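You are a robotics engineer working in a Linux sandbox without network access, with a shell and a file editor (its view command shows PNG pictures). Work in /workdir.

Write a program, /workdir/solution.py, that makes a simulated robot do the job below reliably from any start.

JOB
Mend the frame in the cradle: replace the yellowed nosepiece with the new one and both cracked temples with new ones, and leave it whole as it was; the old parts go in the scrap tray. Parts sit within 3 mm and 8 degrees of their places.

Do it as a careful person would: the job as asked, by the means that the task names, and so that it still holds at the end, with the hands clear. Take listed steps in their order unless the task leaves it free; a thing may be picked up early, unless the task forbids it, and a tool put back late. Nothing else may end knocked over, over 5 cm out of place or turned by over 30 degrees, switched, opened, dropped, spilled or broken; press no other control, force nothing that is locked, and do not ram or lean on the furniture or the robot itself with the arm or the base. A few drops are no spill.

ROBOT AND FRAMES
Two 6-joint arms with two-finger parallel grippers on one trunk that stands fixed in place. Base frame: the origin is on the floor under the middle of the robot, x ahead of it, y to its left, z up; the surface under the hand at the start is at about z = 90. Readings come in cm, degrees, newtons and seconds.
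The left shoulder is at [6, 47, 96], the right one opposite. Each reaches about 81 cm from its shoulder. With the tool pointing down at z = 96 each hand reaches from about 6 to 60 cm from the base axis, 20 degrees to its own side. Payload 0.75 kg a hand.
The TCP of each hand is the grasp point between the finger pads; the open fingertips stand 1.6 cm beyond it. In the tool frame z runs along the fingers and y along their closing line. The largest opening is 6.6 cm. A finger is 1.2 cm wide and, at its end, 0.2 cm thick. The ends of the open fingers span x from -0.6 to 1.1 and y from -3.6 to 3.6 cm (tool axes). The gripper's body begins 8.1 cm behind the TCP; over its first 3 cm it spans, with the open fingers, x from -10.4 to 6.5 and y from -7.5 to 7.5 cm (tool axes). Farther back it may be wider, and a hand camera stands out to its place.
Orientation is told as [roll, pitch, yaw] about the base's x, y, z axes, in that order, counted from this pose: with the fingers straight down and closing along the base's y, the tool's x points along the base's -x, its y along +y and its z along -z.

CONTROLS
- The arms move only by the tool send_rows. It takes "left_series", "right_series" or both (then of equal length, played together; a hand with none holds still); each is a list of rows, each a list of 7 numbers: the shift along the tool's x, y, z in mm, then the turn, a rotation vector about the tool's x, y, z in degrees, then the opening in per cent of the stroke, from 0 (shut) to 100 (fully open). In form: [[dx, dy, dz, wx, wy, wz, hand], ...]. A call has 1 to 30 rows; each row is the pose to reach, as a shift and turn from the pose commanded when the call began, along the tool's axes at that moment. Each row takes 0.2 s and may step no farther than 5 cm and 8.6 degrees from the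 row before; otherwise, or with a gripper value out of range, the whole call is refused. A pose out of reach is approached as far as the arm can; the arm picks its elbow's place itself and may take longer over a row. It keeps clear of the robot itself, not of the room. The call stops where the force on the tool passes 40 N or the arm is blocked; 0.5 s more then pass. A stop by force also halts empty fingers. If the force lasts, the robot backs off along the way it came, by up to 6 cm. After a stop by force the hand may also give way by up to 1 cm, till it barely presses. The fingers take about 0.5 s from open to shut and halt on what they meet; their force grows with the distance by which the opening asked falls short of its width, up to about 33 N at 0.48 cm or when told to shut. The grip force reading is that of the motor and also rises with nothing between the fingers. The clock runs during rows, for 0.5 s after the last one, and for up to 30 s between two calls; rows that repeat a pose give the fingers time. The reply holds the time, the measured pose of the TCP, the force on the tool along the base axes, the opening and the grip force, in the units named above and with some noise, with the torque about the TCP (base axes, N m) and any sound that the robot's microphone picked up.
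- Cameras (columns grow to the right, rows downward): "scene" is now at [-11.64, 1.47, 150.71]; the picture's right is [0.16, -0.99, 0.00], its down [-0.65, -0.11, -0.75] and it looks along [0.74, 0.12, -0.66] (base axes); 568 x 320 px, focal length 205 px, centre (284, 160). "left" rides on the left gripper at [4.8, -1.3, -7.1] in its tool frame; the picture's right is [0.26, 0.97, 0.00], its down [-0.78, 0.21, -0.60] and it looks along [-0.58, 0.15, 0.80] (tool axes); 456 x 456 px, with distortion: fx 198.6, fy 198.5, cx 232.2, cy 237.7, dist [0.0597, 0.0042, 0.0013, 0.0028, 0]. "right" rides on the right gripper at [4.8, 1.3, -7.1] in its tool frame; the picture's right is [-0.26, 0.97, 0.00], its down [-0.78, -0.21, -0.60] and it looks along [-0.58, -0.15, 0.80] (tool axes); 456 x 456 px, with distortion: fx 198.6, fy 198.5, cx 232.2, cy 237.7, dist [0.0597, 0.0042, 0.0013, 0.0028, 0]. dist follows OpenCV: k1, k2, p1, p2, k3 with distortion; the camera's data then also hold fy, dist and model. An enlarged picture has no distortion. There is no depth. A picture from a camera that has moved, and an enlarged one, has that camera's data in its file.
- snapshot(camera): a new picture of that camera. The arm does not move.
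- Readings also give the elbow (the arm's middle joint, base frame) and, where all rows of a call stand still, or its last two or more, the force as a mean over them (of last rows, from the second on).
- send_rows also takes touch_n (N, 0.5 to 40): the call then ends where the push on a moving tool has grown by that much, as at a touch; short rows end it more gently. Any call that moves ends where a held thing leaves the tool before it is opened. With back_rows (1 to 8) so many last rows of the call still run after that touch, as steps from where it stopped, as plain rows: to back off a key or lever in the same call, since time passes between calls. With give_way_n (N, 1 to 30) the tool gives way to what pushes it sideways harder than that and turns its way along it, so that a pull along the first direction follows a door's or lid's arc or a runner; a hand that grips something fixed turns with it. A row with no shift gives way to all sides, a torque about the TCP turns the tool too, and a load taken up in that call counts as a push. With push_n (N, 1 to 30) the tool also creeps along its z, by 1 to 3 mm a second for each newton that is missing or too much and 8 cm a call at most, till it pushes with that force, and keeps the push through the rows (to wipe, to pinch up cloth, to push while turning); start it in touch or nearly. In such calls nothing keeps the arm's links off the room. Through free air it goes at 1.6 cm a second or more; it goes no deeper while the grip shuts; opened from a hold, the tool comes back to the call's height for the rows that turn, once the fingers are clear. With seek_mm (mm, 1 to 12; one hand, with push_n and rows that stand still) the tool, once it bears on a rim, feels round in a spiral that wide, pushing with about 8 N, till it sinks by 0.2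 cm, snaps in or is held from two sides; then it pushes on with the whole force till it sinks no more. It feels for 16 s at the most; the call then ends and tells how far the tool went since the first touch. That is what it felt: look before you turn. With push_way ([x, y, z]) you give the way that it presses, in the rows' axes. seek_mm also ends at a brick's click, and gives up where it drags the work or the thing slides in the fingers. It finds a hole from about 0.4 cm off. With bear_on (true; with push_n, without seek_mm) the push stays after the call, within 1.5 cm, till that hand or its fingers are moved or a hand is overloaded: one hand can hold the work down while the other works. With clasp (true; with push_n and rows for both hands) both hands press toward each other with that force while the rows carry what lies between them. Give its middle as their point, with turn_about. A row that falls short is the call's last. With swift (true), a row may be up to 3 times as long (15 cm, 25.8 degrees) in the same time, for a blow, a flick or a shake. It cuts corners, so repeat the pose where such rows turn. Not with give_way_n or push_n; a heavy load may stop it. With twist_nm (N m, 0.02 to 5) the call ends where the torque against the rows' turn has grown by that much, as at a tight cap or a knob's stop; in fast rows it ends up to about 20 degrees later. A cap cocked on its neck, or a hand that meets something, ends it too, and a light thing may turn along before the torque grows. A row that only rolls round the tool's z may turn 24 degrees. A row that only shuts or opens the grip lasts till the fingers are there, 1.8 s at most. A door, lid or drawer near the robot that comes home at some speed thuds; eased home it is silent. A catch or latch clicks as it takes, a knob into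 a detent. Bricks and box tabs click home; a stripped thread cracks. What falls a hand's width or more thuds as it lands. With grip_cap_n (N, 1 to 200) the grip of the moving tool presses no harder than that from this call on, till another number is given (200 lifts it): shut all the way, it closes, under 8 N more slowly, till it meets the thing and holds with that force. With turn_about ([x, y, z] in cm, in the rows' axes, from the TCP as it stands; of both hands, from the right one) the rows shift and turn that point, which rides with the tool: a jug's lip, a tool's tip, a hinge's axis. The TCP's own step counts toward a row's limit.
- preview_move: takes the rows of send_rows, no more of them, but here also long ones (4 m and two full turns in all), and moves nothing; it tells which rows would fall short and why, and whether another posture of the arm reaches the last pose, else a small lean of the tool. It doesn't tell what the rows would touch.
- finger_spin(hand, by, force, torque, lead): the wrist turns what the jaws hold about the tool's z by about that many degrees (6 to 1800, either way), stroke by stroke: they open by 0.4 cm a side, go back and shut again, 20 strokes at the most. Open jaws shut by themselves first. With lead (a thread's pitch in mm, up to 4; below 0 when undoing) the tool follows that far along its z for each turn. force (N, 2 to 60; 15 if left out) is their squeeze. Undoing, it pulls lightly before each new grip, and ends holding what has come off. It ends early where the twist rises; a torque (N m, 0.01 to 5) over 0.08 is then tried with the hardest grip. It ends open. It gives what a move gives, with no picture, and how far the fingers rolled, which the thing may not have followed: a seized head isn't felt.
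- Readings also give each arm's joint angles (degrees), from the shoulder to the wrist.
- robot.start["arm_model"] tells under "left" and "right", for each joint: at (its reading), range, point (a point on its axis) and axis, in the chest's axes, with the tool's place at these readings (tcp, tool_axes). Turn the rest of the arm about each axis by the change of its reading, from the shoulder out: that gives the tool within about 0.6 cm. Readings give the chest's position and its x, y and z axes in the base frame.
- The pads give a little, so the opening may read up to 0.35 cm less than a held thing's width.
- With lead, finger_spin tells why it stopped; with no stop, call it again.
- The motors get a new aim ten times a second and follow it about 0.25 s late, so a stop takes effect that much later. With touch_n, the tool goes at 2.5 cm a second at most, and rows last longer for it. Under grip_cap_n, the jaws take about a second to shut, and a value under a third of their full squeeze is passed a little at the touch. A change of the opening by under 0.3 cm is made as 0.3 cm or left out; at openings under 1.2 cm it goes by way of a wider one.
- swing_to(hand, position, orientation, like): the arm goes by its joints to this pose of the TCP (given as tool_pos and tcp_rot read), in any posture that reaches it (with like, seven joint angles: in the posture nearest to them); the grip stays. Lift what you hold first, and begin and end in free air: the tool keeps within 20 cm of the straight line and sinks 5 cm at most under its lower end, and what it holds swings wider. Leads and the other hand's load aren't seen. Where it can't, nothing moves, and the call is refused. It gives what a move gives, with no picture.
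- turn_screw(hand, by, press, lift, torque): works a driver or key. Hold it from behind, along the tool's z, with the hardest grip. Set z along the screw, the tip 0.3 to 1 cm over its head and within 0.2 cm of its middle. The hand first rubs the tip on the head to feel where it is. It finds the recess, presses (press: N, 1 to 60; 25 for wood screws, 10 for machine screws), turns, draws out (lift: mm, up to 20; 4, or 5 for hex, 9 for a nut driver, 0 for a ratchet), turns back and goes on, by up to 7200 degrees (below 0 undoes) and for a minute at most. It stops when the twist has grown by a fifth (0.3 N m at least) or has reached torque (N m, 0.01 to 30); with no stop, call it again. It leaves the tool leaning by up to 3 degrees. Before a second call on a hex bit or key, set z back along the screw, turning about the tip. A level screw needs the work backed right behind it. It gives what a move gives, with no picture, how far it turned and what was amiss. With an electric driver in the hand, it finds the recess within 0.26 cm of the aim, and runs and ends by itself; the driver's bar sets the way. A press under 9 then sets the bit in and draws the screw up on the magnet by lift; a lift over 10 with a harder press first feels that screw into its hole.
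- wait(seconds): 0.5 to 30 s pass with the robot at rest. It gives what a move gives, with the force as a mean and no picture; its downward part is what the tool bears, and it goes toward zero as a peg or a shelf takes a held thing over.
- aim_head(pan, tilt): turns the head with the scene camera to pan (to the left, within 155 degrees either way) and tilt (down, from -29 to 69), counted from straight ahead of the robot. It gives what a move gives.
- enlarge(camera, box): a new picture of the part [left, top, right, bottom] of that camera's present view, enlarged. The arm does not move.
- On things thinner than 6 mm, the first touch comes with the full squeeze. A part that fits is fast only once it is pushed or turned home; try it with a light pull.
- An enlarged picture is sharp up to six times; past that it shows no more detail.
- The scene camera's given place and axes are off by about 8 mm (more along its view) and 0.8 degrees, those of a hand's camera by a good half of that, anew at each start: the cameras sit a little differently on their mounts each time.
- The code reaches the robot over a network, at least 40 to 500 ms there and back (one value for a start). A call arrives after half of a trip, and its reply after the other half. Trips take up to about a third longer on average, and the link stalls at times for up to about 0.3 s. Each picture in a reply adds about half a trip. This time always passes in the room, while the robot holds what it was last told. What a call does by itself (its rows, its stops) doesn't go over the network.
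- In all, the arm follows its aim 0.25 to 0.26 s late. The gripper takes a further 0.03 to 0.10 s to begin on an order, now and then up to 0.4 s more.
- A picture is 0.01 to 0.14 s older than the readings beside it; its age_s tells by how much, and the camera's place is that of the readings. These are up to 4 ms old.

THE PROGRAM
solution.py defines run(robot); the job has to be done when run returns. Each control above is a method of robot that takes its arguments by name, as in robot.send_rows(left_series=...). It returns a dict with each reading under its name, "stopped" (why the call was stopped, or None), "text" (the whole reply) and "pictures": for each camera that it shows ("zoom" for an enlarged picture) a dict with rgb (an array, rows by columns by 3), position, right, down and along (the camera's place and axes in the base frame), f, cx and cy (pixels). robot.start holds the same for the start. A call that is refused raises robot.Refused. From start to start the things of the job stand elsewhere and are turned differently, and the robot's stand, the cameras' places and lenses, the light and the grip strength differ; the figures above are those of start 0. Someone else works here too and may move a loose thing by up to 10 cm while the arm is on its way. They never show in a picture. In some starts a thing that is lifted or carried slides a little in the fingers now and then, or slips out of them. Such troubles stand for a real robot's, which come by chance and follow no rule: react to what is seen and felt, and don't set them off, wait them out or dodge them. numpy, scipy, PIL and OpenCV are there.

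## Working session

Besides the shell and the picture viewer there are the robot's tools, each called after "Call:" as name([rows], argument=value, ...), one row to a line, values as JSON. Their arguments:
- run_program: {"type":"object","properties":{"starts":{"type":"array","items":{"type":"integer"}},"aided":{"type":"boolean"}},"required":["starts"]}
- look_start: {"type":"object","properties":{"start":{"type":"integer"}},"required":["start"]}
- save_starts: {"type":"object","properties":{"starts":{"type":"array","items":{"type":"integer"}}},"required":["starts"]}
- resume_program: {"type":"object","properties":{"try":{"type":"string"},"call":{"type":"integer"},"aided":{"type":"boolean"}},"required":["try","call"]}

Start 0 reads:
time_s: 0.0
left_tool_pos: [27.15, 9.99, 111.26]
left_tcp_rot: [1.1, 0.5, -0.2]
left_ft_force: [0.4, -0.7, -0.1]
left_ft_torque: [-0.03, 0.05, 0.0]
left_finger_gap: 6.6
left_grasp_force: 0.0
left_joint angles: [60.3, 16.3, 0.0, 57.9, -0.1, 106.9, 60.0]
left_elbow: [12.99, 34.7, 123.11]
right_tool_pos: [30.0, -18.79, 111.31]
right_tcp_rot: [-0.9, 0.7, 0.2]
right_ft_force: [-0.2, -0.2, 0.0]
right_ft_torque: [-0.01, 0.05, -0.03]
right_finger_gap: 6.6
right_grasp_force: 0.0
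right_joint angles: [49.6, 3.9, 0.0, 75.0, 0.0, 102.2, 49.4]
right_elbow: [11.21, -40.9, 125.5]
chest position: [0.0, -0.01, 96.01]
chest axes: [[1.0, 0.0, 0.0], [0.0, 1.0, 0.0], [0.0, 0.0, 1.0]]
head pan, tilt: [9.2, 41.5]
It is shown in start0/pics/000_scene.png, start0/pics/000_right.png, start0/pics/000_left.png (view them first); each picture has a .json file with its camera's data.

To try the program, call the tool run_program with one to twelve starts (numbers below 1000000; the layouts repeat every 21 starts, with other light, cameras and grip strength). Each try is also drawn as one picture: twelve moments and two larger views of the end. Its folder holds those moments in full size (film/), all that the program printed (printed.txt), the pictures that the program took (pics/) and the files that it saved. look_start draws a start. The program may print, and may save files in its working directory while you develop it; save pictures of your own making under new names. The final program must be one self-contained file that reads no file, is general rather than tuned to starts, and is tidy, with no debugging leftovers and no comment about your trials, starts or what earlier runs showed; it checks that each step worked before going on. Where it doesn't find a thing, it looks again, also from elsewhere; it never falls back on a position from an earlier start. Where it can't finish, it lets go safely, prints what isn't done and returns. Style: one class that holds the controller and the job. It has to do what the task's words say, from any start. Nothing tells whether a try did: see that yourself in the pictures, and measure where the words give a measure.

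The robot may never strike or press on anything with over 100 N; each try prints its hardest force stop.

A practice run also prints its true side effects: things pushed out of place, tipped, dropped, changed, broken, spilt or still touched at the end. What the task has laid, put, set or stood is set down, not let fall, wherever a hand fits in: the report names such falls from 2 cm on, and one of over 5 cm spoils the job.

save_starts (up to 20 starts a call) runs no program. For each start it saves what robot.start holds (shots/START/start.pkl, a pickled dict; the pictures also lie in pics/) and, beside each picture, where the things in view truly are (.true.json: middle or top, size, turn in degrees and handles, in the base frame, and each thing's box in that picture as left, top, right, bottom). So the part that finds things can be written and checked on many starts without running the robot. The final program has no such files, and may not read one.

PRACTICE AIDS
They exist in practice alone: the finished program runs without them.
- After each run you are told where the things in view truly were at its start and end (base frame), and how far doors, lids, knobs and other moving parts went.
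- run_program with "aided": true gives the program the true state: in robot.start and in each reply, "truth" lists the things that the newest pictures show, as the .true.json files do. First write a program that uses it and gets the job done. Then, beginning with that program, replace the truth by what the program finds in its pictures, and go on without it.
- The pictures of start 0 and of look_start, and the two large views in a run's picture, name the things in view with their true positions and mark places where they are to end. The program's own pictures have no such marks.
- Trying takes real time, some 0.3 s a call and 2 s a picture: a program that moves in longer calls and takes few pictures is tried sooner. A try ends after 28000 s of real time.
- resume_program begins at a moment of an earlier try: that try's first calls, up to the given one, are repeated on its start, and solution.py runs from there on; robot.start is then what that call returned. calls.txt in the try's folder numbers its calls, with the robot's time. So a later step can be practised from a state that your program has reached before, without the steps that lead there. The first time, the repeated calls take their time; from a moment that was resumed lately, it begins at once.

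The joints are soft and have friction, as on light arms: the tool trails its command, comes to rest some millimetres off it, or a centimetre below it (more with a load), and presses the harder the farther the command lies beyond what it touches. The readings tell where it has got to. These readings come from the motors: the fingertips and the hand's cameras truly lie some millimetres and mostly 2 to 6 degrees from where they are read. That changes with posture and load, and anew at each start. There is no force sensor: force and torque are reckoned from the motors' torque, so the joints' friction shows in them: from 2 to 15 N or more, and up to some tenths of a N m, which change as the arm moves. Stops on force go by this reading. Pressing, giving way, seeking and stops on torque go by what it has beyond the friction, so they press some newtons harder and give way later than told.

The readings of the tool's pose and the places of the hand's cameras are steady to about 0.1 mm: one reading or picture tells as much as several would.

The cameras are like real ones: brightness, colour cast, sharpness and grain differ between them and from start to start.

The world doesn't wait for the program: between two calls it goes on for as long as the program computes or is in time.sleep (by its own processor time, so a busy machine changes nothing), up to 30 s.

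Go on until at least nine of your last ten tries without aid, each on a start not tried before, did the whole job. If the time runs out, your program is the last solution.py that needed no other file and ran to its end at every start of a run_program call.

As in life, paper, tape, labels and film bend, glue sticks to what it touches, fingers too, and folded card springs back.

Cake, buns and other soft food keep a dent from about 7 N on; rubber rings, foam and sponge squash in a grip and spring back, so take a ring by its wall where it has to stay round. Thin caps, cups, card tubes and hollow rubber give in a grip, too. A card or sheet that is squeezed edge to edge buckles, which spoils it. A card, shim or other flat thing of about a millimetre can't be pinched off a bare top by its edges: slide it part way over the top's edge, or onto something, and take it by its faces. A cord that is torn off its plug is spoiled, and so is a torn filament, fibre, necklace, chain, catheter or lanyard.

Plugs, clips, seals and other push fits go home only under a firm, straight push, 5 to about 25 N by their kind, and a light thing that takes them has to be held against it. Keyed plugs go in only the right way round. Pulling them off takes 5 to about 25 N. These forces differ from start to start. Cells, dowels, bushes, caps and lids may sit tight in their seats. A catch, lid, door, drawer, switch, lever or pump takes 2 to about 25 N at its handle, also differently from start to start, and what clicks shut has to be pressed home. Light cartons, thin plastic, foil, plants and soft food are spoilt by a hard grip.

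```bash
cd /workdir; ls -laR . | head -50; cat start0/pics/*.json; nproc; free -g; python3 -V; pip list 2>/dev/null
```

```text
.:
total 16
drwxr-xr-x  4 agent agent 4096 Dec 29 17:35 .
drwxr-xr-x 22 root  root  4096 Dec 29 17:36 ..
drwxr-xr-x  2 agent agent 4096 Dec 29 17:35 pics
drwxr-xr-x  3 agent agent 4096 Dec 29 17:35 start0

./pics:
total 8
drwxr-xr-x 2 agent agent 4096 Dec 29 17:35 .
drwxr-xr-x 4 agent agent 4096 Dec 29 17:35 ..

./start0:
total 12
drwxr-xr-x 3 agent agent 4096 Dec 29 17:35 .
drwxr-xr-x 4 agent agent 4096 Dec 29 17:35 ..
drwxr-xr-x 2 agent agent 4096 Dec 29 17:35 pics

./start0/pics:
total 916
drwxr-xr-x 2 agent agent   4096 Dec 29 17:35 .
drwxr-xr-x 3 agent agent   4096 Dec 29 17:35 ..
-rw-r--r-- 1 agent agent    272 Jan  1  1970 000_left.json
-rw-r--r-- 1 agent agent 323634 Jan  1  1970 000_left.png
-rw-r--r-- 1 agent agent    275 Jan  1  1970 000_right.json
-rw-r--r-- 1 agent agent 266254 Jan  1  1970 000_right.png
-rw-r--r-- 1 agent agent    195 Jan  1  1970 000_scene.json
-rw-r--r-- 1 agent agent 317311 Jan  1  1970 000_scene.png
{"position": [22.41, 8.65, 118.39], "right": [-0.2526, 0.9674, 0.0196], "down": [0.7807, 0.1918, 0.5948], "along": [0.5716, 0.1656, -0.8035], "f": 198.6, "cx": 232.2, "cy": 237.7, "fy": 198.5, "dist": [0.0597, 0.0042, 0.0013, 0.0028, 0], "model": "radial", "age_s": 0.039}{"position": [25.33, -17.37, 118.42], "right": [0.2522, 0.9675, -0.0176], "down": [0.7827, -0.1933, 0.5916], "along": [0.5689, -0.1629, -0.806], "f": 198.6, "cx": 232.2, "cy": 237.7, "fy": 198.5, "dist": [0.0597, 0.0042, 0.0013, 0.0028, 0], "model": "radial", "age_s": 0.023}{"position": [-11.64, 1.47, 150.71], "right": [0.1601, -0.9871, 0.0], "down": [-0.6544, -0.1061, -0.7487], "along": [0.739, 0.1199, -0.6629], "f": 204.8, "cx": 284.0, "cy": 160.0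, "age_s": 0.028}2
               total        used        free      shared  buff/cache   available
Mem:               3           0           3           0           0           3
Swap:              0           0           0
Python 3.13.15
```

View /workdir/start0/pics/000_scene.png

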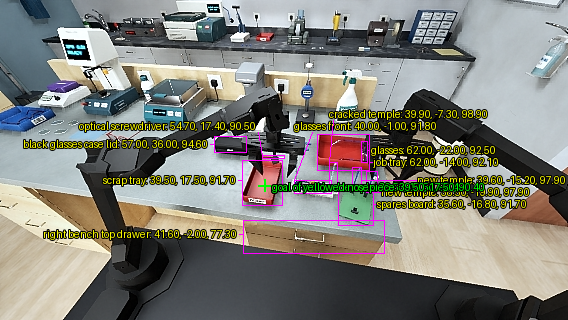

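View /workdir/start0/pics/000_right.png

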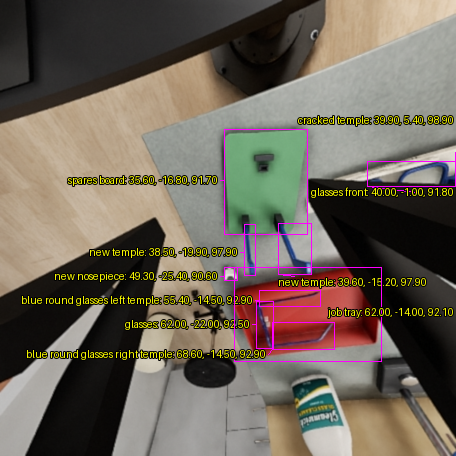

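View /workdir/start0/pics/000_left.png

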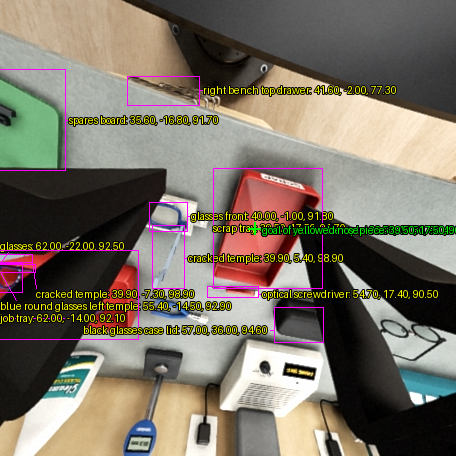

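Call:
save_starts(starts=[0,1,2,3,4,5,6,7,8,9,10,11,12,13,14,15,16,17,18,19])

```text
shots/0: start.pkl, pics/000_scene.true.json, pics/000_right.true.json, pics/000_left.true.json
shots/1: start.pkl, pics/000_scene.true.json, pics/000_right.true.json, pics/000_left.true.json
shots/2: start.pkl, pics/000_scene.true.json, pics/000_right.true.json, pics/000_left.true.json
shots/3: start.pkl, pics/000_scene.true.json, pics/000_right.true.json, pics/000_left.true.json
shots/4: start.pkl, pics/000_scene.true.json, pics/000_right.true.json, pics/000_left.true.json
shots/5: start.pkl, pics/000_scene.true.json, pics/000_right.true.json, pics/000_left.true.json
shots/6: start.pkl, pics/000_scene.true.json, pics/000_right.true.json, pics/000_left.true.json
shots/7: start.pkl, pics/000_scene.true.json, pics/000_right.true.json, pics/000_left.true.json
shots/8: start.pkl, pics/000_scene.true.json, pics/000_right.true.json, pics/000_left.true.json
shots/9: start.pkl, pics/000_scene.true.json, pics/000_right.true.json, pics/000_left.true.json
shots/10: start.pkl, pics/000_scene.true.json, pics/000_right.true.json, pics/000_left.true.json
shots/11: start.pkl, pics/000_scene.true.json, pics/000_right.true.json, pics/000_left.true.json
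shots/12: start.pkl, pics/000_scene.true.json, pics/000_right.true.json, pics/000_left.true.json
shots/13: start.pkl, pics/000_scene.true.json, pics/000_right.true.json, pics/000_left.true.json
shots/14: start.pkl, pics/000_scene.true.json, pics/000_right.true.json, pics/000_left.true.json
shots/15: start.pkl, pics/000_scene.true.json, pics/000_right.true.json, pics/000_left.true.json
shots/16: start.pkl, pics/000_scene.true.json, pics/000_right.true.json, pics/000_left.true.json
shots/17: start.pkl, pics/000_scene.true.json, pics/000_right.true.json, pics/000_left.true.json
shots/18: start.pkl, pics/000_scene.true.json, pics/000_right.true.json, pics/000_left.true.json
shots/19: start.pkl, pics/000_scene.true.json, pics/000_right.true.json, pics/000_left.true.json
```

```bash
cd /workdir; ls -R shots | head -40; cat shots/0/pics/*.true.json; python3 -c "
import numpy, scipy, cv2, PIL; print(numpy.__version__, scipy.__version__, cv2.__version__, PIL.__version__)
import pkgutil; print([m.name for m in pkgutil.iter_modules() if 'site' in str(m.module_finder)])"; which gcc g++ cc
```

```text
shots:
0
1
10
11
12
13
14
15
16
17
18
19
2
3
4
5
6
7
8
9

shots/0:
pics
start.pkl

shots/0/pics:
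000_left.json
000_left.png
000_left.true.json
000_right.json
000_right.png
000_right.true.json
000_scene.json
000_scene.png
000_scene.true.json

shots/1:
pics
start.pkl
{"time_s": 0.0, "things": [{"name": "glasses front", "centre": [40.0, -1.0, 91.8], "size": [13.6, 4.3, 1.3], "yaw": -90.0, "tilt": 0, "foot_top_z": [91.2, 92.5], "box": [149, 202, 187, 231]}, {"name": "new nosepiece", "centre": [49.3, -25.4, 90.6], "size": [2.4, 2.1, 1.6], "yaw": 81.0, "tilt": 20, "foot_top_z": [89.4, 91.7]}, {"name": "new temple", "centre": [39.6, -15.2, 97.9], "size": [0.4, 3.0, 13.9], "yaw": -103.0, "tilt": 0, "foot_top_z": [91.0, 104.9]}, {"name": "new temple", "centre": [38.5, -19.9, 97.9], "size": [0.4, 3.0, 13.9], "yaw": -103.0, "tilt": 0, "foot_top_z": [91.0, 104.9]}, {"name": "cracked temple", "centre": [39.9, 5.4, 98.9], "size": [0.4, 3.0, 13.9], "yaw": -90.0, "tilt": 0, "foot_top_z": [91.9, 105.8], "box": [152, 225, 184, 288]}, {"name": "cracked temple", "centre": [39.9, -7.3, 98.9], "size": [0.4, 3.0, 13.9], "yaw": -90.0, "tilt": 0, "foot_top_z": [91.9, 105.8], "box": [-6, 254, 32, 262]}, {"name": "scrap tray", "top": [39.5, 17.5, 90.4], "size": [10.4, 18.4], "yaw": -90.0}, {"name": "spares board", "centre": [35.6, -16.8, 91.7], "size": [10.0, 14.0, 3.4], "yaw": -103.0, "tilt": 0, "foot_top_z": [90.0, 93.4], "box": [-14, 69, 65, 170]}, {"name": "scrap tray", "centre": [39.5, 17.5, 91.7], "size": [11.0, 19.0, 3.5], "yaw": -90.0, "tilt": 0, "foot_top_z": [90.0, 93.5], "box": [213, 168, 322, 288]}, {"name": "blue round glasses left temple", "centre": [55.4, -14.5, 92.9], "handles": [[55.3, -15.0, 93.4]], "moves": "turns", "axis": [0.0, 0.0, -1.0], "pivot": [55.4, -21.6, 92.5], "now": 0.0, "shut_open": [85.0, 0.0], "box": [-2, 264, 35, 272]}, {"name": "optical screwdriver", "centre":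 [54.7, 17.4, 90.5], "size": [10.8, 1.2, 1.4], "yaw": -84.0, "tilt": 30, "foot_top_z": [89.6, 91.5], "box": [207, 286, 258, 297]}, {"name": "glasses", "centre": [62.0, -22.0, 92.5], "size": [11.9, 0.6, 4.1], "yaw": 0.0, "tilt": 0, "foot_top_z": [90.4, 94.5], "box": [-6, 263, 22, 292]}, {"name": "job tray", "centre": [62.0, -14.0, 92.1], "size": [17.0, 24.0, 4.2], "yaw": 0.0, "tilt": 0, "foot_top_z": [90.0, 94.2], "box": [-9, 250, 138, 339]}, {"name": "right bench top drawer", "centre": [41.6, -2.0, 77.3], "handles": [[25.2, -2.0, 79.1]], "moves": "slides", "axis": [-1.0, 0.0, 0.0], "now": -0.0, "shut_open": [0.0, 29.0], "box": [127, 76, 199, 105]}, {"name": "black glasses case lid", "centre": [57.0, 36.0, 94.6], "handles": [[53.3, 36.0, 93.1]], "moves": "turns", "axis": [0.0, 1.0, 0.0], "pivot": [60.4, 36.0, 92.8], "now": -0.0, "shut_open": [0.0, 105.0], "box": [274, 307, 323, 342]}, {"name": "blue round glasses right temple", "centre": [68.6, -14.5, 92.9], "handles": [[68.7, -15.0, 93.4]], "moves": "turns", "axis": [0.0, 0.0, 1.0], "pivot": [68.6, -21.6, 92.5], "now": 0.0, "shut_open": [85.0, 0.0]}]}{"time_s": 0.0, "things": [{"name": "glasses front", "centre": [40.0, -1.0, 91.8], "size": [13.6, 4.3, 1.3], "yaw": -90.0, "tilt": 0, "foot_top_z": [91.2, 92.5], "box": [367, 161, 465, 186]}, {"name": "new nosepiece", "centre": [49.3, -25.4, 90.6], "size": [2.4, 2.1, 1.6], "yaw": 81.0, "tilt": 20, "foot_top_z": [89.4, 91.7], "box": [224, 267, 237, 280]}, {"name": "new temple", "centre": [39.6, -15.2, 97.9], "size": [0.4, 3.0, 13.9], "yaw": -103.0, "tilt": 0, "foot_top_z": [91.0, 104.9], "box": [278, 223, 311, 274]}, {"name": "new temple", "centre": [38.5, -19.9, 97.9], "size": [0.4, 3.0, 13.9], "yaw": -103.0, "tilt": 0, "foot_top_z": [91.0, 104.9], "box": [244, 224, 255, 275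]}, {"name": "cracked temple", "centre": [39.9, 5.4, 98.9], "size": [0.4, 3.0, 13.9], "yaw": -90.0, "tilt": 0, "foot_top_z": [91.9, 105.8], "box": [455, 178, 475, 185]}, {"name": "cracked temple", "centre": [39.9, -7.3, 98.9], "size": [0.4, 3.0, 13.9], "yaw": -90.0, "tilt": 0, "foot_top_z": [91.9, 105.8]}, {"name": "scrap tray", "top": [39.5, 17.5, 90.4], "size": [10.4, 18.4], "yaw": -90.0}, {"name": "spares board", "centre": [35.6, -16.8, 91.7], "size": [10.0, 14.0, 3.4], "yaw": -103.0, "tilt": 0, "foot_top_z": [90.0, 93.4], "box": [224, 129, 307, 234]}, {"name": "scrap tray", "centre": [39.5, 17.5, 91.7], "size": [11.0, 19.0, 3.5], "yaw": -90.0, "tilt": 0, "foot_top_z": [90.0, 93.5]}, {"name": "blue round glasses left temple", "centre": [55.4, -14.5, 92.9], "handles": [[55.3, -15.0, 93.4]], "moves": "turns", "axis": [0.0, 0.0, -1.0], "pivot": [55.4, -21.6, 92.5], "now": 0.0, "shut_open": [85.0, 0.0], "box": [259, 290, 320, 306]}, {"name": "optical screwdriver", "centre": [54.7, 17.4, 90.5], "size": [10.8, 1.2, 1.4], "yaw": -84.0, "tilt": 30, "foot_top_z": [89.6, 91.5]}, {"name": "glasses", "centre": [62.0, -22.0, 92.5], "size": [11.9, 0.6, 4.1], "yaw": 0.0, "tilt": 0, "foot_top_z": [90.4, 94.5], "box": [256, 301, 273, 348]}, {"name": "job tray", "centre": [62.0, -14.0, 92.1], "size": [17.0, 24.0, 4.2], "yaw": 0.0, "tilt": 0, "foot_top_z": [90.0, 94.2], "box": [234, 267, 381, 361]}, {"name": "right bench top drawer", "centre": [41.6, -2.0, 77.3], "handles": [[25.2, -2.0, 79.1]], "moves": "slides", "axis": [-1.0, 0.0, 0.0], "now": -0.0, "shut_open": [0.0, 29.0]}, {"name": "black glasses case lid", "centre": [57.0, 36.0, 94.6], "handles": [[53.3, 36.0, 93.1]], "moves": "turns", "axis": [0.0, 1.0, 0.0], "pivot": [60.4, 36.0, 92.8], "now": -0.0, "shut_open": [0.0, 105.0]},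 {"name": "blue round glasses right temple", "centre": [68.6, -14.5, 92.9], "handles": [[68.7, -15.0, 93.4]], "moves": "turns", "axis": [0.0, 0.0, 1.0], "pivot": [68.6, -21.6, 92.5], "now": 0.0, "shut_open": [85.0, 0.0], "box": [272, 322, 334, 349]}]}{"time_s": 0.0, "things": [{"name": "glasses front", "centre": [40.0, -1.0, 91.8], "size": [13.6, 4.3, 1.3], "yaw": -90.0, "tilt": 0, "foot_top_z": [91.2, 92.5], "box": [294, 180, 331, 193]}, {"name": "new nosepiece", "centre": [49.3, -25.4, 90.6], "size": [2.4, 2.1, 1.6], "yaw": 81.0, "tilt": 20, "foot_top_z": [89.4, 91.7]}, {"name": "new temple", "centre": [39.6, -15.2, 97.9], "size": [0.4, 3.0, 13.9], "yaw": -103.0, "tilt": 0, "foot_top_z": [91.0, 104.9], "box": [352, 167, 361, 188]}, {"name": "new temple", "centre": [38.5, -19.9, 97.9], "size": [0.4, 3.0, 13.9], "yaw": -103.0, "tilt": 0, "foot_top_z": [91.0, 104.9], "box": [366, 171, 377, 192]}, {"name": "cracked temple", "centre": [39.9, 5.4, 98.9], "size": [0.4, 3.0, 13.9], "yaw": -90.0, "tilt": 0, "foot_top_z": [91.9, 105.8]}, {"name": "cracked temple", "centre": [39.9, -7.3, 98.9], "size": [0.4, 3.0, 13.9], "yaw": -90.0, "tilt": 0, "foot_top_z": [91.9, 105.8], "box": [329, 162, 337, 186]}, {"name": "scrap tray", "top": [39.5, 17.5, 90.4], "size": [10.4, 18.4], "yaw": -90.0}, {"name": "spares board", "centre": [35.6, -16.8, 91.7], "size": [10.0, 14.0, 3.4], "yaw": -103.0, "tilt": 0, "foot_top_z": [90.0, 93.4], "box": [338, 185, 373, 225]}, {"name": "scrap tray", "centre": [39.5, 17.5, 91.7], "size": [11.0, 19.0, 3.5], "yaw": -90.0, "tilt": 0, "foot_top_z": [90.0, 93.5], "box": [242, 160, 282, 205]}, {"name": "blue round glasses left temple", "centre": [55.4, -14.5, 92.9], "handles": [[55.3, -15.0, 93.4]], "moves": "turns", "axis": [0.0, 0.0, -1.0], "pivot": [55.4, -21.6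, 92.5], "now": 0.0, "shut_open": [85.0, 0.0]}, {"name": "optical screwdriver", "centre": [54.7, 17.4, 90.5], "size": [10.8, 1.2, 1.4], "yaw": -84.0, "tilt": 30, "foot_top_z": [89.6, 91.5], "box": [262, 155, 284, 158]}, {"name": "glasses", "centre": [62.0, -22.0, 92.5], "size": [11.9, 0.6, 4.1], "yaw": 0.0, "tilt": 0, "foot_top_z": [90.4, 94.5], "box": [361, 141, 367, 162]}, {"name": "job tray", "centre": [62.0, -14.0, 92.1], "size": [17.0, 24.0, 4.2], "yaw": 0.0, "tilt": 0, "foot_top_z": [90.0, 94.2], "box": [317, 134, 369, 170]}, {"name": "right bench top drawer", "centre": [41.6, -2.0, 77.3], "handles": [[25.2, -2.0, 79.1]], "moves": "slides", "axis": [-1.0, 0.0, 0.0], "now": -0.0, "shut_open": [0.0, 29.0], "box": [243, 220, 384, 253]}, {"name": "black glasses case lid", "centre": [57.0, 36.0, 94.6], "handles": [[53.3, 36.0, 93.1]], "moves": "turns", "axis": [0.0, 1.0, 0.0], "pivot": [60.4, 36.0, 92.8], "now": -0.0, "shut_open": [0.0, 105.0], "box": [214, 136, 246, 152]}, {"name": "blue round glasses right temple", "centre": [68.6, -14.5, 92.9], "handles": [[68.7, -15.0, 93.4]], "moves": "turns", "axis": [0.0, 0.0, 1.0], "pivot": [68.6, -21.6, 92.5], "now": 0.0, "shut_open": [85.0, 0.0]}]}2.3.5 1.16.1 4.12.0 12.3.0
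['OpenGL', 'PIL', 'absl', 'etils', 'fsspec', 'glfw', 'importlib_resources', 'mujoco', 'numpy', 'scipy', 'typing_extensions', 'zipp']which: no gcc in (/usr/local/sbin:/usr/local/bin:/usr/sbin:/usr/bin:/sbin:/bin)
which: no g++ in (/usr/local/sbin:/usr/local/bin:/usr/sbin:/usr/bin:/sbin:/bin)
which: no cc in (/usr/local/sbin:/usr/local/bin:/usr/sbin:/usr/bin:/sbin:/bin)
```

```bash
cd /workdir; mkdir -p dev; cat > dev/summ.py <<'E'
import json,pickle,glob,sys
import numpy as np
for s in range(21):
    try: d=pickle.load(open(f'shots/{s}/start.pkl','rb'))
    except: continue
    things={}
    seen=[]
    for c in ['scene','left','right']:
        for t in json.load(open(f'shots/{s}/pics/000_{c}.true.json'))['things']:
            k=(t['name'],tuple(t.get('centre',[])))
            if k in seen or 'centre' not in t: continue
            seen.append(k)
            things.setdefault(t['name'],[]).append(t)
    print('--',s,d['left_tool_pos'],d['right_tool_pos'],d['chest position'] if 'chest position' in d else '')
    for n in ['glasses front','cracked temple','yellowed nosepiece','spares board','new temple','new nosepiece','scrap tray']:
        for t in things.get(n,[]):
            print('   ',n,t['centre'],t['size'],t['yaw'],t['tilt'])
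    print('    others',[n for n in things if n not in ['glasses front','cracked temple','yellowed nosepiece','spares board','new temple','new nosepiece','scrap tray']])
d=pickle.load(open('shots/0/start.pkl','rb'))
for k,v in d.items():
    if k!='pictures': print(k,v)
print({k:{a:b for a,b in v.items() if a!='rgb'} for k,v in d['pictures'].items()})
E
python3 dev/summ.py
```

```text
-- 0 [27.15, 9.99, 111.26] [30.0, -18.79, 111.31] [0.0, -0.01, 96.01]
    glasses front [40.0, -1.0, 91.8] [13.6, 4.3, 1.3] -90.0 0
    cracked temple [39.9, 5.4, 98.9] [0.4, 3.0, 13.9] -90.0 0
    cracked temple [39.9, -7.3, 98.9] [0.4, 3.0, 13.9] -90.0 0
    spares board [35.6, -16.8, 91.7] [10.0, 14.0, 3.4] -103.0 0
    new temple [39.6, -15.2, 97.9] [0.4, 3.0, 13.9] -103.0 0
    new temple [38.5, -19.9, 97.9] [0.4, 3.0, 13.9] -103.0 0
    new nosepiece [49.3, -25.4, 90.6] [2.4, 2.1, 1.6] 81.0 20
    scrap tray [39.5, 17.5, 91.7] [11.0, 19.0, 3.5] -90.0 0
    others ['blue round glasses left temple', 'optical screwdriver', 'glasses', 'job tray', 'right bench top drawer', 'black glasses case lid', 'blue round glasses right temple']
-- 1 [28.0, 7.55, 111.19] [31.27, -73.26, 110.51] [0.01, -0.0, 95.99]
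    glasses front [40.0, -1.0, 91.8] [13.6, 4.3, 1.3] -90.0 0
    cracked temple [39.9, 5.4, 98.9] [0.4, 3.0, 13.9] -90.0 0
    cracked temple [39.9, -7.3, 98.9] [0.4, 3.0, 13.9] -90.0 0
    spares board [34.7, -22.0, 91.7] [10.0, 14.0, 3.4] -79.0 0
    new temple [37.8, -19.0, 97.9] [0.4, 3.0, 13.9] -79.0 0
    new temple [38.7, -23.7, 97.9] [0.4, 3.0, 13.9] -79.0 0
    scrap tray [39.5, 17.5, 91.7] [11.0, 19.0, 3.5] -90.0 0
    others ['optical screwdriver', 'right bench top drawer', 'nose pad pliers', 'nose pad pliers arm', 'black glasses case lid', 'job tray']
-- 2 [35.79, 38.6, 111.37] [30.06, -47.08, 115.64] [-0.0, 0.01, 96.0]
    glasses front [40.0, 19.0, 91.8] [13.6, 4.3, 1.3] -90.0 0
    cracked temple [39.9, 25.4, 98.9] [0.4, 3.0, 13.9] -90.0 0
    cracked temple [39.9, 12.7, 98.9] [0.4, 3.0, 13.9] -90.0 0
    yellowed nosepiece [40.2, 19.0, 92.6] [2.4, 2.1, 1.6] -90.0 0
    spares board [41.4, -0.3, 91.7] [10.0, 14.0, 3.4] -82.0 0
    new temple [44.5, 2.5, 97.9] [0.4, 3.0, 13.9] -82.0 0
    new temple [45.2, -2.2, 97.9] [0.4, 3.0, 13.9] -82.0 0
    scrap tray [39.5, 37.5, 91.7] [11.0, 19.0, 3.5] -90.0 0
    others ['optical screwdriver', 'black glasses case lid', 'glasses case', 'nose pad pliers', 'nose pad pliers arm', 'right bench top drawer', 'frame warmer mode dial']
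-- 3 [27.17, 10.05, 111.25] [30.31, -74.12, 110.43] [-0.01, 0.01, 95.99]
    glasses front [40.0, -1.0, 91.8] [13.6, 4.3, 1.3] -90.0 0
    cracked temple [39.9, 5.3, 98.9] [0.4, 3.0, 13.9] -90.0 0
    cracked temple [39.9, -7.4, 98.9] [0.4, 3.0, 13.9] -90.0 0
    spares board [43.5, -20.3, 91.7] [10.0, 14.0, 3.4] -94.0 0
    new temple [47.2, -18.2, 97.9] [0.4, 3.0, 13.9] -94.0 0
    new temple [46.9, -22.9, 97.9] [0.4, 3.0, 13.9] -94.0 0
    new nosepiece [29.0, -25.9, 90.6] [2.4, 2.1, 1.6] -151.0 20
    scrap tray [39.5, 17.5, 91.7] [11.0, 19.0, 3.5] -90.0 0
    others ['optical screwdriver', 'right bench top drawer', 'nose pad pliers', 'black glasses case lid', 'nose pad pliers arm', 'glasses case']
-- 4 [29.65, 35.35, 111.43] [30.03, -47.02, 115.6] [0.02, 0.01, 96.01]
    glasses front [40.0, 19.0, 91.8] [13.6, 4.3, 1.3] -90.0 0
    cracked temple [39.9, 25.4, 98.9] [0.4, 3.0, 13.9] -90.0 0
    cracked temple [39.9, 12.7, 98.9] [0.4, 3.0, 13.9] -90.0 0
    spares board [40.5, 2.5, 91.7] [10.0, 14.0, 3.4] -81.0 0
    new temple [43.6, 5.4, 97.9] [0.4, 3.0, 13.9] -81.0 0
    new temple [44.4, 0.6, 97.9] [0.4, 3.0, 13.9] -81.0 0
    new nosepiece [29.2, 7.8, 90.6] [2.4, 2.1, 1.6] 122.0 20
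    scrap tray [39.5, 37.5, 91.7] [11.0, 19.0, 3.5] -90.0 0
    others ['optical screwdriver', 'black glasses case lid', 'right bench top drawer', 'glasses case', 'nose pad pliers', 'blue round glasses left temple', 'nose pad pliers arm']
-- 5 [27.94, 7.71, 111.16] [30.66, -73.8, 110.32] [-0.0, -0.01, 96.0]
    glasses front [40.0, -1.0, 91.8] [13.6, 4.3, 1.3] -90.0 0
    cracked temple [39.9, 5.3, 98.9] [0.4, 3.0, 13.9] -90.0 0
    cracked temple [39.9, -7.4, 98.9] [0.4, 3.0, 13.9] -90.0 0
    spares board [39.9, -21.9, 91.7] [10.0, 14.0, 3.4] -94.0 0
    new temple [43.7, -19.7, 97.9] [0.4, 3.0, 13.9] -94.0 0
    new temple [43.3, -24.5, 97.9] [0.4, 3.0, 13.9] -94.0 0
    new nosepiece [30.0, -17.0, 90.6] [2.4, 2.1, 1.6] 85.0 20
    scrap tray [39.5, 17.5, 91.7] [11.0, 19.0, 3.5] -90.0 0
    others ['optical screwdriver', 'right bench top drawer', 'blue round glasses left temple', 'nose pad pliers', 'black glasses case lid', 'nose pad pliers arm']
-- 6 [30.68, 28.58, 114.67] [30.03, -46.95, 115.59] [0.02, 0.0, 96.0]
    glasses front [45.0, 19.0, 91.8] [13.6, 4.3, 1.3] -90.0 0
    cracked temple [44.9, 25.4, 98.9] [0.4, 3.0, 13.9] -90.0 0
    cracked temple [44.9, 12.7, 98.9] [0.4, 3.0, 13.9] -90.0 0
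    yellowed nosepiece [45.2, 19.0, 92.6] [2.4, 2.1, 1.6] -90.0 0
    spares board [41.0, 2.5, 91.7] [10.0, 14.0, 3.4] -84.0 0
    new temple [44.3, 5.3, 97.9] [0.4, 3.0, 13.9] -84.0 0
    new temple [44.8, 0.5, 97.9] [0.4, 3.0, 13.9] -84.0 0
    new nosepiece [35.3, 17.3, 90.6] [2.4, 2.1, 1.6] -32.0 20
    scrap tray [44.5, 37.5, 91.7] [11.0, 19.0, 3.5] -90.0 0
    others ['optical screwdriver', 'right bench top drawer', 'blue round glasses left temple']
-- 7 [34.26, 34.1, 111.42] [30.04, -46.97, 115.63] [-0.01, 0.01, 96.02]
    glasses front [40.0, 19.0, 91.8] [13.6, 4.3, 1.3] -90.0 0
    cracked temple [39.9, 25.4, 98.9] [0.4, 3.0, 13.9] -90.0 0
    cracked temple [39.9, 12.7, 98.9] [0.4, 3.0, 13.9] -90.0 0
    yellowed nosepiece [40.2, 19.0, 92.6] [2.4, 2.1, 1.6] -90.0 0
    spares board [35.0, 0.6, 91.7] [10.0, 14.0, 3.4] -90.0 0
    new temple [38.6, 3.0, 97.9] [0.4, 3.0, 13.9] -90.0 0
    new temple [38.6, -1.8, 97.9] [0.4, 3.0, 13.9] -90.0 0
    new nosepiece [41.5, -6.3, 90.6] [2.4, 2.1, 1.6] 78.0 20
    scrap tray [39.5, 37.5, 91.7] [11.0, 19.0, 3.5] -90.0 0
    others ['optical screwdriver', 'black glasses case lid', 'nose pad pliers', 'glasses case', 'right bench top drawer', 'nose pad pliers arm']
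-- 8 [27.17, 22.74, 115.9] [37.49, -65.31, 110.06] [-0.0, 0.02, 96.01]
    glasses front [40.0, 9.0, 91.8] [13.6, 4.3, 1.3] -90.0 0
    cracked temple [39.9, 15.3, 98.9] [0.4, 3.0, 13.9] -90.0 0
    cracked temple [39.9, 2.6, 98.9] [0.4, 3.0, 13.9] -90.0 0
    spares board [39.2, -10.7, 91.7] [10.0, 14.0, 3.4] -79.0 0
    new temple [42.3, -7.7, 97.9] [0.4, 3.0, 13.9] -79.0 0
    new temple [43.2, -12.4, 97.9] [0.4, 3.0, 13.9] -79.0 0
    new nosepiece [47.4, 13.5, 90.6] [2.4, 2.1, 1.6] -134.0 20
    scrap tray [39.5, 27.5, 91.7] [11.0, 19.0, 3.5] -90.0 0
    others ['optical screwdriver', 'black glasses case lid', 'right bench top drawer']
-- 9 [27.38, 9.47, 111.2] [31.03, -17.12, 114.18] [-0.0, 0.01, 96.0]
    glasses front [40.0, -1.0, 91.8] [13.6, 4.3, 1.3] -90.0 0
    cracked temple [39.9, 5.4, 98.9] [0.4, 3.0, 13.9] -90.0 0
    cracked temple [39.9, -7.3, 98.9] [0.4, 3.0, 13.9] -90.0 0
    yellowed nosepiece [40.2, -1.0, 92.6] [2.4, 2.1, 1.6] -90.0 0
    spares board [35.5, -21.6, 91.7] [10.0, 14.0, 3.4] -80.0 0
    new temple [38.6, -18.6, 97.9] [0.4, 3.0, 13.9] -80.0 0
    new temple [39.4, -23.3, 97.9] [0.4, 3.0, 13.9] -80.0 0
    scrap tray [39.5, 17.5, 91.7] [11.0, 19.0, 3.5] -90.0 0
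    others ['blue round glasses left temple', 'optical screwdriver', 'glasses', 'right bench top drawer', 'job tray', 'nose pad pliers', 'blue round glasses right temple']
-- 10 [27.81, 8.15, 111.24] [32.12, -72.37, 110.19] [0.01, 0.0, 96.01]
    glasses front [40.0, -1.0, 91.8] [13.6, 4.3, 1.3] -90.0 0
    cracked temple [39.9, 5.3, 98.9] [0.4, 3.0, 13.9] -90.0 0
    cracked temple [39.9, -7.4, 98.9] [0.4, 3.0, 13.9] -90.0 0
    yellowed nosepiece [40.1, -1.0, 92.6] [2.4, 2.1, 1.6] -90.0 0
    spares board [40.9, -19.9, 91.7] [10.0, 14.0, 3.4] -78.0 0
    new temple [43.9, -16.9, 97.9] [0.4, 3.0, 13.9] -78.0 0
    new temple [44.9, -21.6, 97.9] [0.4, 3.0, 13.9] -78.0 0
    new nosepiece [28.2, -1.5, 90.6] [2.4, 2.1, 1.6] -15.0 20
    scrap tray [39.5, 17.5, 91.7] [11.0, 19.0, 3.5] -90.0 0
    others ['optical screwdriver', 'right bench top drawer', 'nose pad pliers', 'black glasses case lid', 'nose pad pliers arm']
-- 11 [26.91, 10.9, 114.41] [31.25, -73.28, 110.19] [0.01, 0.02, 96.0]
    glasses front [40.0, -1.0, 91.8] [13.6, 4.3, 1.3] -90.0 0
    cracked temple [39.9, 5.4, 98.9] [0.4, 3.0, 13.9] -90.0 0
    cracked temple [39.9, -7.3, 98.9] [0.4, 3.0, 13.9] -90.0 0
    spares board [36.5, -19.2, 91.7] [10.0, 14.0, 3.4] -97.0 0
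    new temple [40.3, -17.2, 97.9] [0.4, 3.0, 13.9] -97.0 0
    new temple [39.7, -22.0, 97.9] [0.4, 3.0, 13.9] -97.0 0
    scrap tray [39.5, 17.5, 91.7] [11.0, 19.0, 3.5] -90.0 0
    others ['optical screwdriver', 'right bench top drawer', 'black glasses case lid']
-- 12 [27.52, 9.22, 111.2] [28.59, -75.56, 110.45] [0.0, -0.01, 96.01]
    glasses front [45.0, -6.0, 91.8] [13.6, 4.3, 1.3] -90.0 0
    cracked temple [44.9, 0.3, 98.9] [0.4, 3.0, 13.9] -90.0 0
    cracked temple [44.9, -12.4, 98.9] [0.4, 3.0, 13.9] -90.0 0
    yellowed nosepiece [45.1, -6.0, 92.6] [2.4, 2.1, 1.6] -90.0 0
    spares board [42.6, -25.8, 91.7] [10.0, 14.0, 3.4] -78.0 0
    new temple [45.6, -22.7, 97.9] [0.4, 3.0, 13.9] -78.0 0
    new temple [46.6, -27.4, 97.9] [0.4, 3.0, 13.9] -78.0 0
    new nosepiece [35.0, -13.7, 90.6] [2.4, 2.1, 1.6] -80.0 20
    scrap tray [44.5, 12.5, 91.7] [11.0, 19.0, 3.5] -90.0 0
    others ['optical screwdriver', 'right bench top drawer', 'black glasses case lid']
-- 13 [31.41, 16.47, 111.24] [32.24, -72.26, 110.13] [0.01, -0.01, 95.99]
    glasses front [40.0, -1.0, 91.8] [13.6, 4.3, 1.3] -90.0 0
    cracked temple [39.9, 5.3, 98.9] [0.4, 3.0, 13.9] -90.0 0
    cracked temple [39.9, -7.4, 98.9] [0.4, 3.0, 13.9] -90.0 0
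    yellowed nosepiece [40.1, -1.0, 92.6] [2.4, 2.1, 1.6] -90.0 0
    spares board [42.0, -17.7, 91.7] [10.0, 14.0, 3.4] -70.0 0
    new temple [44.5, -14.2, 97.9] [0.4, 3.0, 13.9] -70.0 0
    new temple [46.2, -18.7, 97.9] [0.4, 3.0, 13.9] -70.0 0
    new nosepiece [28.6, -4.8, 90.6] [2.4, 2.1, 1.6] 22.0 20
    scrap tray [39.5, 17.5, 91.7] [11.0, 19.0, 3.5] -90.0 0
    others ['optical screwdriver', 'black glasses case lid', 'glasses case', 'right bench top drawer', 'nose pad pliers', 'nose pad pliers arm']
-- 14 [39.48, 40.19, 111.35] [30.05, -46.97, 115.6] [-0.01, -0.01, 96.01]
    glasses front [40.0, 19.0, 91.8] [13.6, 4.3, 1.3] -90.0 0
    cracked temple [39.9, 25.4, 98.9] [0.4, 3.0, 13.9] -90.0 0
    cracked temple [39.9, 12.7, 98.9] [0.4, 3.0, 13.9] -90.0 0
    yellowed nosepiece [40.2, 19.0, 92.6] [2.4, 2.1, 1.6] -90.0 0
    new temple [44.0, 5.0, 97.9] [0.4, 3.0, 13.9] -76.0 0
    new temple [45.1, 0.4, 97.9] [0.4, 3.0, 13.9] -76.0 0
    new nosepiece [29.4, -0.3, 90.6] [2.4, 2.1, 1.6] -87.0 20
    scrap tray [39.5, 37.5, 91.7] [11.0, 19.0, 3.5] -90.0 0
    others ['optical screwdriver', 'black glasses case lid', 'glasses case', 'nose pad pliers', 'nose pad pliers arm', 'frame warmer mode dial', 'right bench top drawer']
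-- 15 [27.17, 10.12, 111.22] [31.71, -72.87, 110.45] [0.0, -0.01, 96.01]
    glasses front [40.0, -1.0, 91.8] [13.6, 4.3, 1.3] -90.0 0
    cracked temple [39.9, 5.3, 98.9] [0.4, 3.0, 13.9] -90.0 0
    cracked temple [39.9, -7.4, 98.9] [0.4, 3.0, 13.9] -90.0 0
    spares board [35.9, -17.9, 91.7] [10.0, 14.0, 3.4] -83.0 0
    new temple [39.1, -15.1, 97.9] [0.4, 3.0, 13.9] -83.0 0
    new temple [39.7, -19.8, 97.9] [0.4, 3.0, 13.9] -83.0 0
    scrap tray [39.5, 17.5, 91.7] [11.0, 19.0, 3.5] -90.0 0
    others ['optical screwdriver', 'right bench top drawer', 'nose pad pliers', 'black glasses case lid', 'nose pad pliers arm', 'glasses case']
-- 16 [27.45, 9.12, 113.56] [31.69, -72.81, 110.06] [-0.01, 0.01, 96.01]
    glasses front [40.0, -1.0, 91.8] [13.6, 4.3, 1.3] -90.0 0
    cracked temple [39.9, 5.3, 98.9] [0.4, 3.0, 13.9] -90.0 0
    cracked temple [39.9, -7.4, 98.9] [0.4, 3.0, 13.9] -90.0 0
    spares board [37.3, -19.7, 91.7] [10.0, 14.0, 3.4] -69.0 0
    new temple [39.8, -16.1, 97.9] [0.4, 3.0, 13.9] -69.0 0
    new temple [41.5, -20.6, 97.9] [0.4, 3.0, 13.9] -69.0 0
    scrap tray [39.5, 17.5, 91.7] [11.0, 19.0, 3.5] -90.0 0
    others ['optical screwdriver', 'right bench top drawer', 'blue round glasses left temple', 'nose pad pliers', 'black glasses case lid']
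-- 17 [30.23, 29.15, 116.42] [38.64, -63.12, 110.09] [-0.02, 0.01, 96.0]
    glasses front [40.0, 14.0, 91.8] [13.6, 4.3, 1.3] -90.0 0
    cracked temple [39.9, 20.3, 98.9] [0.4, 3.0, 13.9] -90.0 0
    cracked temple [39.9, 7.6, 98.9] [0.4, 3.0, 13.9] -90.0 0
    yellowed nosepiece [40.2, 14.0, 92.6] [2.4, 2.1, 1.6] -90.0 0
    new temple [41.3, -5.8, 97.9] [0.4, 3.0, 13.9] -89.0 0
    new temple [41.4, -10.6, 97.9] [0.4, 3.0, 13.9] -89.0 0
    new nosepiece [46.0, 4.2, 90.6] [2.4, 2.1, 1.6] -70.0 20
    scrap tray [39.5, 32.5, 91.7] [11.0, 19.0, 3.5] -90.0 0
    others ['optical screwdriver', 'black glasses case lid', 'glasses case', 'nose pad pliers', 'right bench top drawer', 'blue round glasses left temple']
-- 18 [27.48, 31.63, 117.36] [30.03, -47.04, 115.67] [0.01, -0.0, 96.02]
    glasses front [40.0, 19.0, 91.8] [13.6, 4.3, 1.3] -90.0 0
    cracked temple [39.9, 25.4, 98.9] [0.4, 3.0, 13.9] -90.0 0
    cracked temple [39.9, 12.7, 98.9] [0.4, 3.0, 13.9] -90.0 0
    yellowed nosepiece [40.2, 19.0, 92.6] [2.4, 2.1, 1.6] -90.0 0
    spares board [37.7, 3.5, 91.7] [10.0, 14.0, 3.4] -97.0 0
    new temple [41.6, 5.4, 97.9] [0.4, 3.0, 13.9] -97.0 0
    new temple [41.0, 0.6, 97.9] [0.4, 3.0, 13.9] -97.0 0
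    new nosepiece [34.5, -7.3, 90.6] [2.4, 2.1, 1.6] -108.0 20
    scrap tray [39.5, 37.5, 91.7] [11.0, 19.0, 3.5] -90.0 0
    others ['optical screwdriver', 'black glasses case lid', 'right bench top drawer']
-- 19 [30.25, 18.49, 111.3] [28.12, -6.42, 111.2] [-0.01, 0.01, 96.01]
    glasses front [40.0, 9.0, 91.8] [13.6, 4.3, 1.3] -90.0 0
    cracked temple [39.9, 15.4, 98.9] [0.4, 3.0, 13.9] -90.0 0
    cracked temple [39.9, 2.7, 98.9] [0.4, 3.0, 13.9] -90.0 0
    spares board [36.4, -12.0, 91.7] [10.0, 14.0, 3.4] -98.0 0
    new temple [40.2, -10.1, 97.9] [0.4, 3.0, 13.9] -98.0 0
    new temple [39.6, -14.8, 97.9] [0.4, 3.0, 13.9] -98.0 0
    new nosepiece [49.5, 4.2, 90.6] [2.4, 2.1, 1.6] 10.0 20
    scrap tray [39.5, 27.5, 91.7] [11.0, 19.0, 3.5] -90.0 0
    others ['blue round glasses left temple', 'optical screwdriver', 'right bench top drawer', 'glasses', 'job tray', 'nose pad pliers', 'black glasses case lid']
stopped None
text time_s: 0.0
left_tool_pos: [27.15, 9.99, 111.26]
left_tcp_rot: [1.1, 0.5, -0.2]
left_ft_force: [0.4, -0.7, -0.1]
left_ft_torque: [-0.03, 0.05, 0.0]
left_finger_gap: 6.6
left_grasp_force: 0.0
left_joint angles: [60.3, 16.3, 0.0, 57.9, -0.1, 106.9, 60.0]
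left_elbow: [12.99, 34.7, 123.11]
right_tool_pos: [30.0, -18.79, 111.31]
right_tcp_rot: [-0.9, 0.7, 0.2]
right_ft_force: [-0.2, -0.2, 0.0]
right_ft_torque: [-0.01, 0.05, -0.03]
right_finger_gap: 6.6
right_grasp_force: 0.0
right_joint angles: [49.6, 3.9, 0.0, 75.0, 0.0, 102.2, 49.4]
right_elbow: [11.21, -40.9, 125.5]
chest position: [0.0, -0.01, 96.01]
chest axes: [[1.0, 0.0, 0.0], [0.0, 1.0, 0.0], [0.0, 0.0, 1.0]]
head pan, tilt: [9.2, 41.5]
time_s 0.0
left_tool_pos [27.15, 9.99, 111.26]
left_tcp_rot [1.1, 0.5, -0.2]
left_ft_force [0.4, -0.7, -0.1]
left_ft_torque [-0.03, 0.05, 0.0]
left_finger_gap 6.6
left_grasp_force 0.0
left_joint angles [60.3, 16.3, 0.0, 57.9, -0.1, 106.9, 60.0]
left_elbow [12.99, 34.7, 123.11]
right_tool_pos [30.0, -18.79, 111.31]
right_tcp_rot [-0.9, 0.7, 0.2]
right_ft_force [-0.2, -0.2, 0.0]
right_ft_torque [-0.01, 0.05, -0.03]
right_finger_gap 6.6
right_grasp_force 0.0
right_joint angles [49.6, 3.9, 0.0, 75.0, 0.0, 102.2, 49.4]
right_elbow [11.21, -40.9, 125.5]
chest position [0.0, -0.01, 96.01]
chest axes [[1.0, 0.0, 0.0], [0.0, 1.0, 0.0], [0.0, 0.0, 1.0]]
head pan, tilt [9.2, 41.5]
arm_model {'left': {'at': [60.29, 16.34, 0.0, 57.93, -0.07, 106.9, 60.01], 'range': [[-175.0, 175.0], [-104.0, 70.0], [0.0, 0.0], [2.0, 178.0], [-175.0, 175.0], [-105.0, 126.0], [-175.0, 175.0]], 'point': [[6.0, 47.0, -4.8], [6.0, 47.0, 0.0], [6.0, 47.0, 0.0], [13.02, 34.7, 27.11], [22.56, 17.98, 32.53], [27.33, 9.62, 35.24], [27.23, 9.82, 24.77]], 'axis': [[0.0, 0.0, -1.0], [0.8685, 0.4957, 0.0], [0.0, 0.0, 0.0], [0.8685, 0.4957, 0.0], [-0.4771, 0.836, -0.271], [0.8683, 0.496, 0.0012], [0.0092, -0.0185, 0.9998]], 'slides': [False, False, False, False, False, False, False], 'tcp': [27.15, 9.99, 15.27], 'tool_axes': [[-1.0, 0.0035, 0.0084], [0.0037, 0.9998, 0.0185], [-0.0084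, 0.0185, -0.9998]]}, 'right': {'at': [49.64, 3.89, 0.0, 75.04, -0.02, 102.21, 49.37], 'range': [[-175.0, 175.0], [-104.0, 70.0], [0.0, 0.0], [2.0, 178.0], [-175.0, 175.0], [-105.0, 126.0], [-175.0, 175.0]], 'point': [[6.0, -47.0, -4.81], [6.0, -47.0, 0.0], [6.0, -47.0, 0.0], [11.17, -40.92, 29.53], [23.88, -25.97, 33.37], [30.23, -18.49, 35.29], [30.1, -18.65, 24.82]], 'axis': [[0.0, 0.0, 1.0], [-0.762, 0.6476, 0.0], [0.0, 0.0, 0.0], [-0.762, 0.6476, 0.0], [0.6356, 0.7478, 0.1921], [-0.7619, 0.6477, -0.0003], [-0.0126, -0.0153, -0.9998]], 'slides': [False, False, False, False, False, False, False], 'tcp': [29.99, -18.79, 15.32], 'tool_axes': [[-0.9999, -0.0038, 0.0119], [-0.004, 0.9999, -0.0152], [-0.0118, -0.0153, -0.9998]]}}
{'scene': {'position': array([-11.64,   1.47, 150.71]), 'right': array([ 0.1601, -0.9871,  0.    ]), 'down': array([-0.6544, -0.1061, -0.7487]), 'along': array([ 0.739 ,  0.1199, -0.6629]), 'f': 204.8, 'cx': 284.0, 'cy': 160.0, 'age_s': 0.028}, 'right': {'position': array([ 25.33, -17.37, 118.42]), 'right': array([ 0.2522,  0.9675, -0.0176]), 'down': array([ 0.7827, -0.1933,  0.5916]), 'along': array([ 0.5689, -0.1629, -0.806 ]), 'f': 198.6, 'cx': 232.2, 'cy': 237.7, 'fy': 198.5, 'dist': array([0.0597, 0.0042, 0.0013, 0.0028, 0.    ]), 'model': 'radial', 'age_s': 0.023}, 'left': {'position': array([ 22.41,   8.65, 118.39]), 'right': array([-0.2526,  0.9674,  0.0196]), 'down': array([0.7807, 0.1918, 0.5948]), 'along': array([ 0.5716,  0.1656, -0.8035]), 'f': 198.6, 'cx': 232.2, 'cy': 237.7, 'fy': 198.5, 'dist': array([0.0597, 0.0042, 0.0013, 0.0028, 0.    ]), 'model': 'radial', 'age_s': 0.039}}
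```

```bash
cd /workdir; cat > dev/mont.py <<'E'
import sys
from PIL import Image, ImageDraw
def mont(files,out,cols=3,scale=1.0,labels=None):
    ims=[Image.open(f).convert('RGB') if isinstance(f,str) else f for f in files]
    ims=[i.resize((int(i.width*scale),int(i.height*scale)),Image.LANCZOS) for i in ims]
    w=max(i.width for i in ims);h=max(i.height for i in ims)
    rows=(len(ims)+cols-1)//cols
    M=Image.new('RGB',(w*cols,h*rows))
    for k,i in enumerate(ims):
        M.paste(i,((k%cols)*w,(k//cols)*h))
        l=labels[k] if labels else (files[k] if isinstance(files[k],str) else '')
        ImageDraw.Draw(M).text(((k%cols)*w+3,(k//cols)*h+3),l[-40:],fill=(255,255,0))
    M.save(out)
if __name__=='__main__':
    mont(sys.argv[4:],sys.argv[1],int(sys.argv[2]),float(sys.argv[3]))
E
python3 dev/mont.py dev/m.png 3 1 $(for i in 0 1 2 3 4 5 6 7 8 9 10 11; do echo shots/$i/pics/000_scene.png; done)
```

```text
(no output)
```

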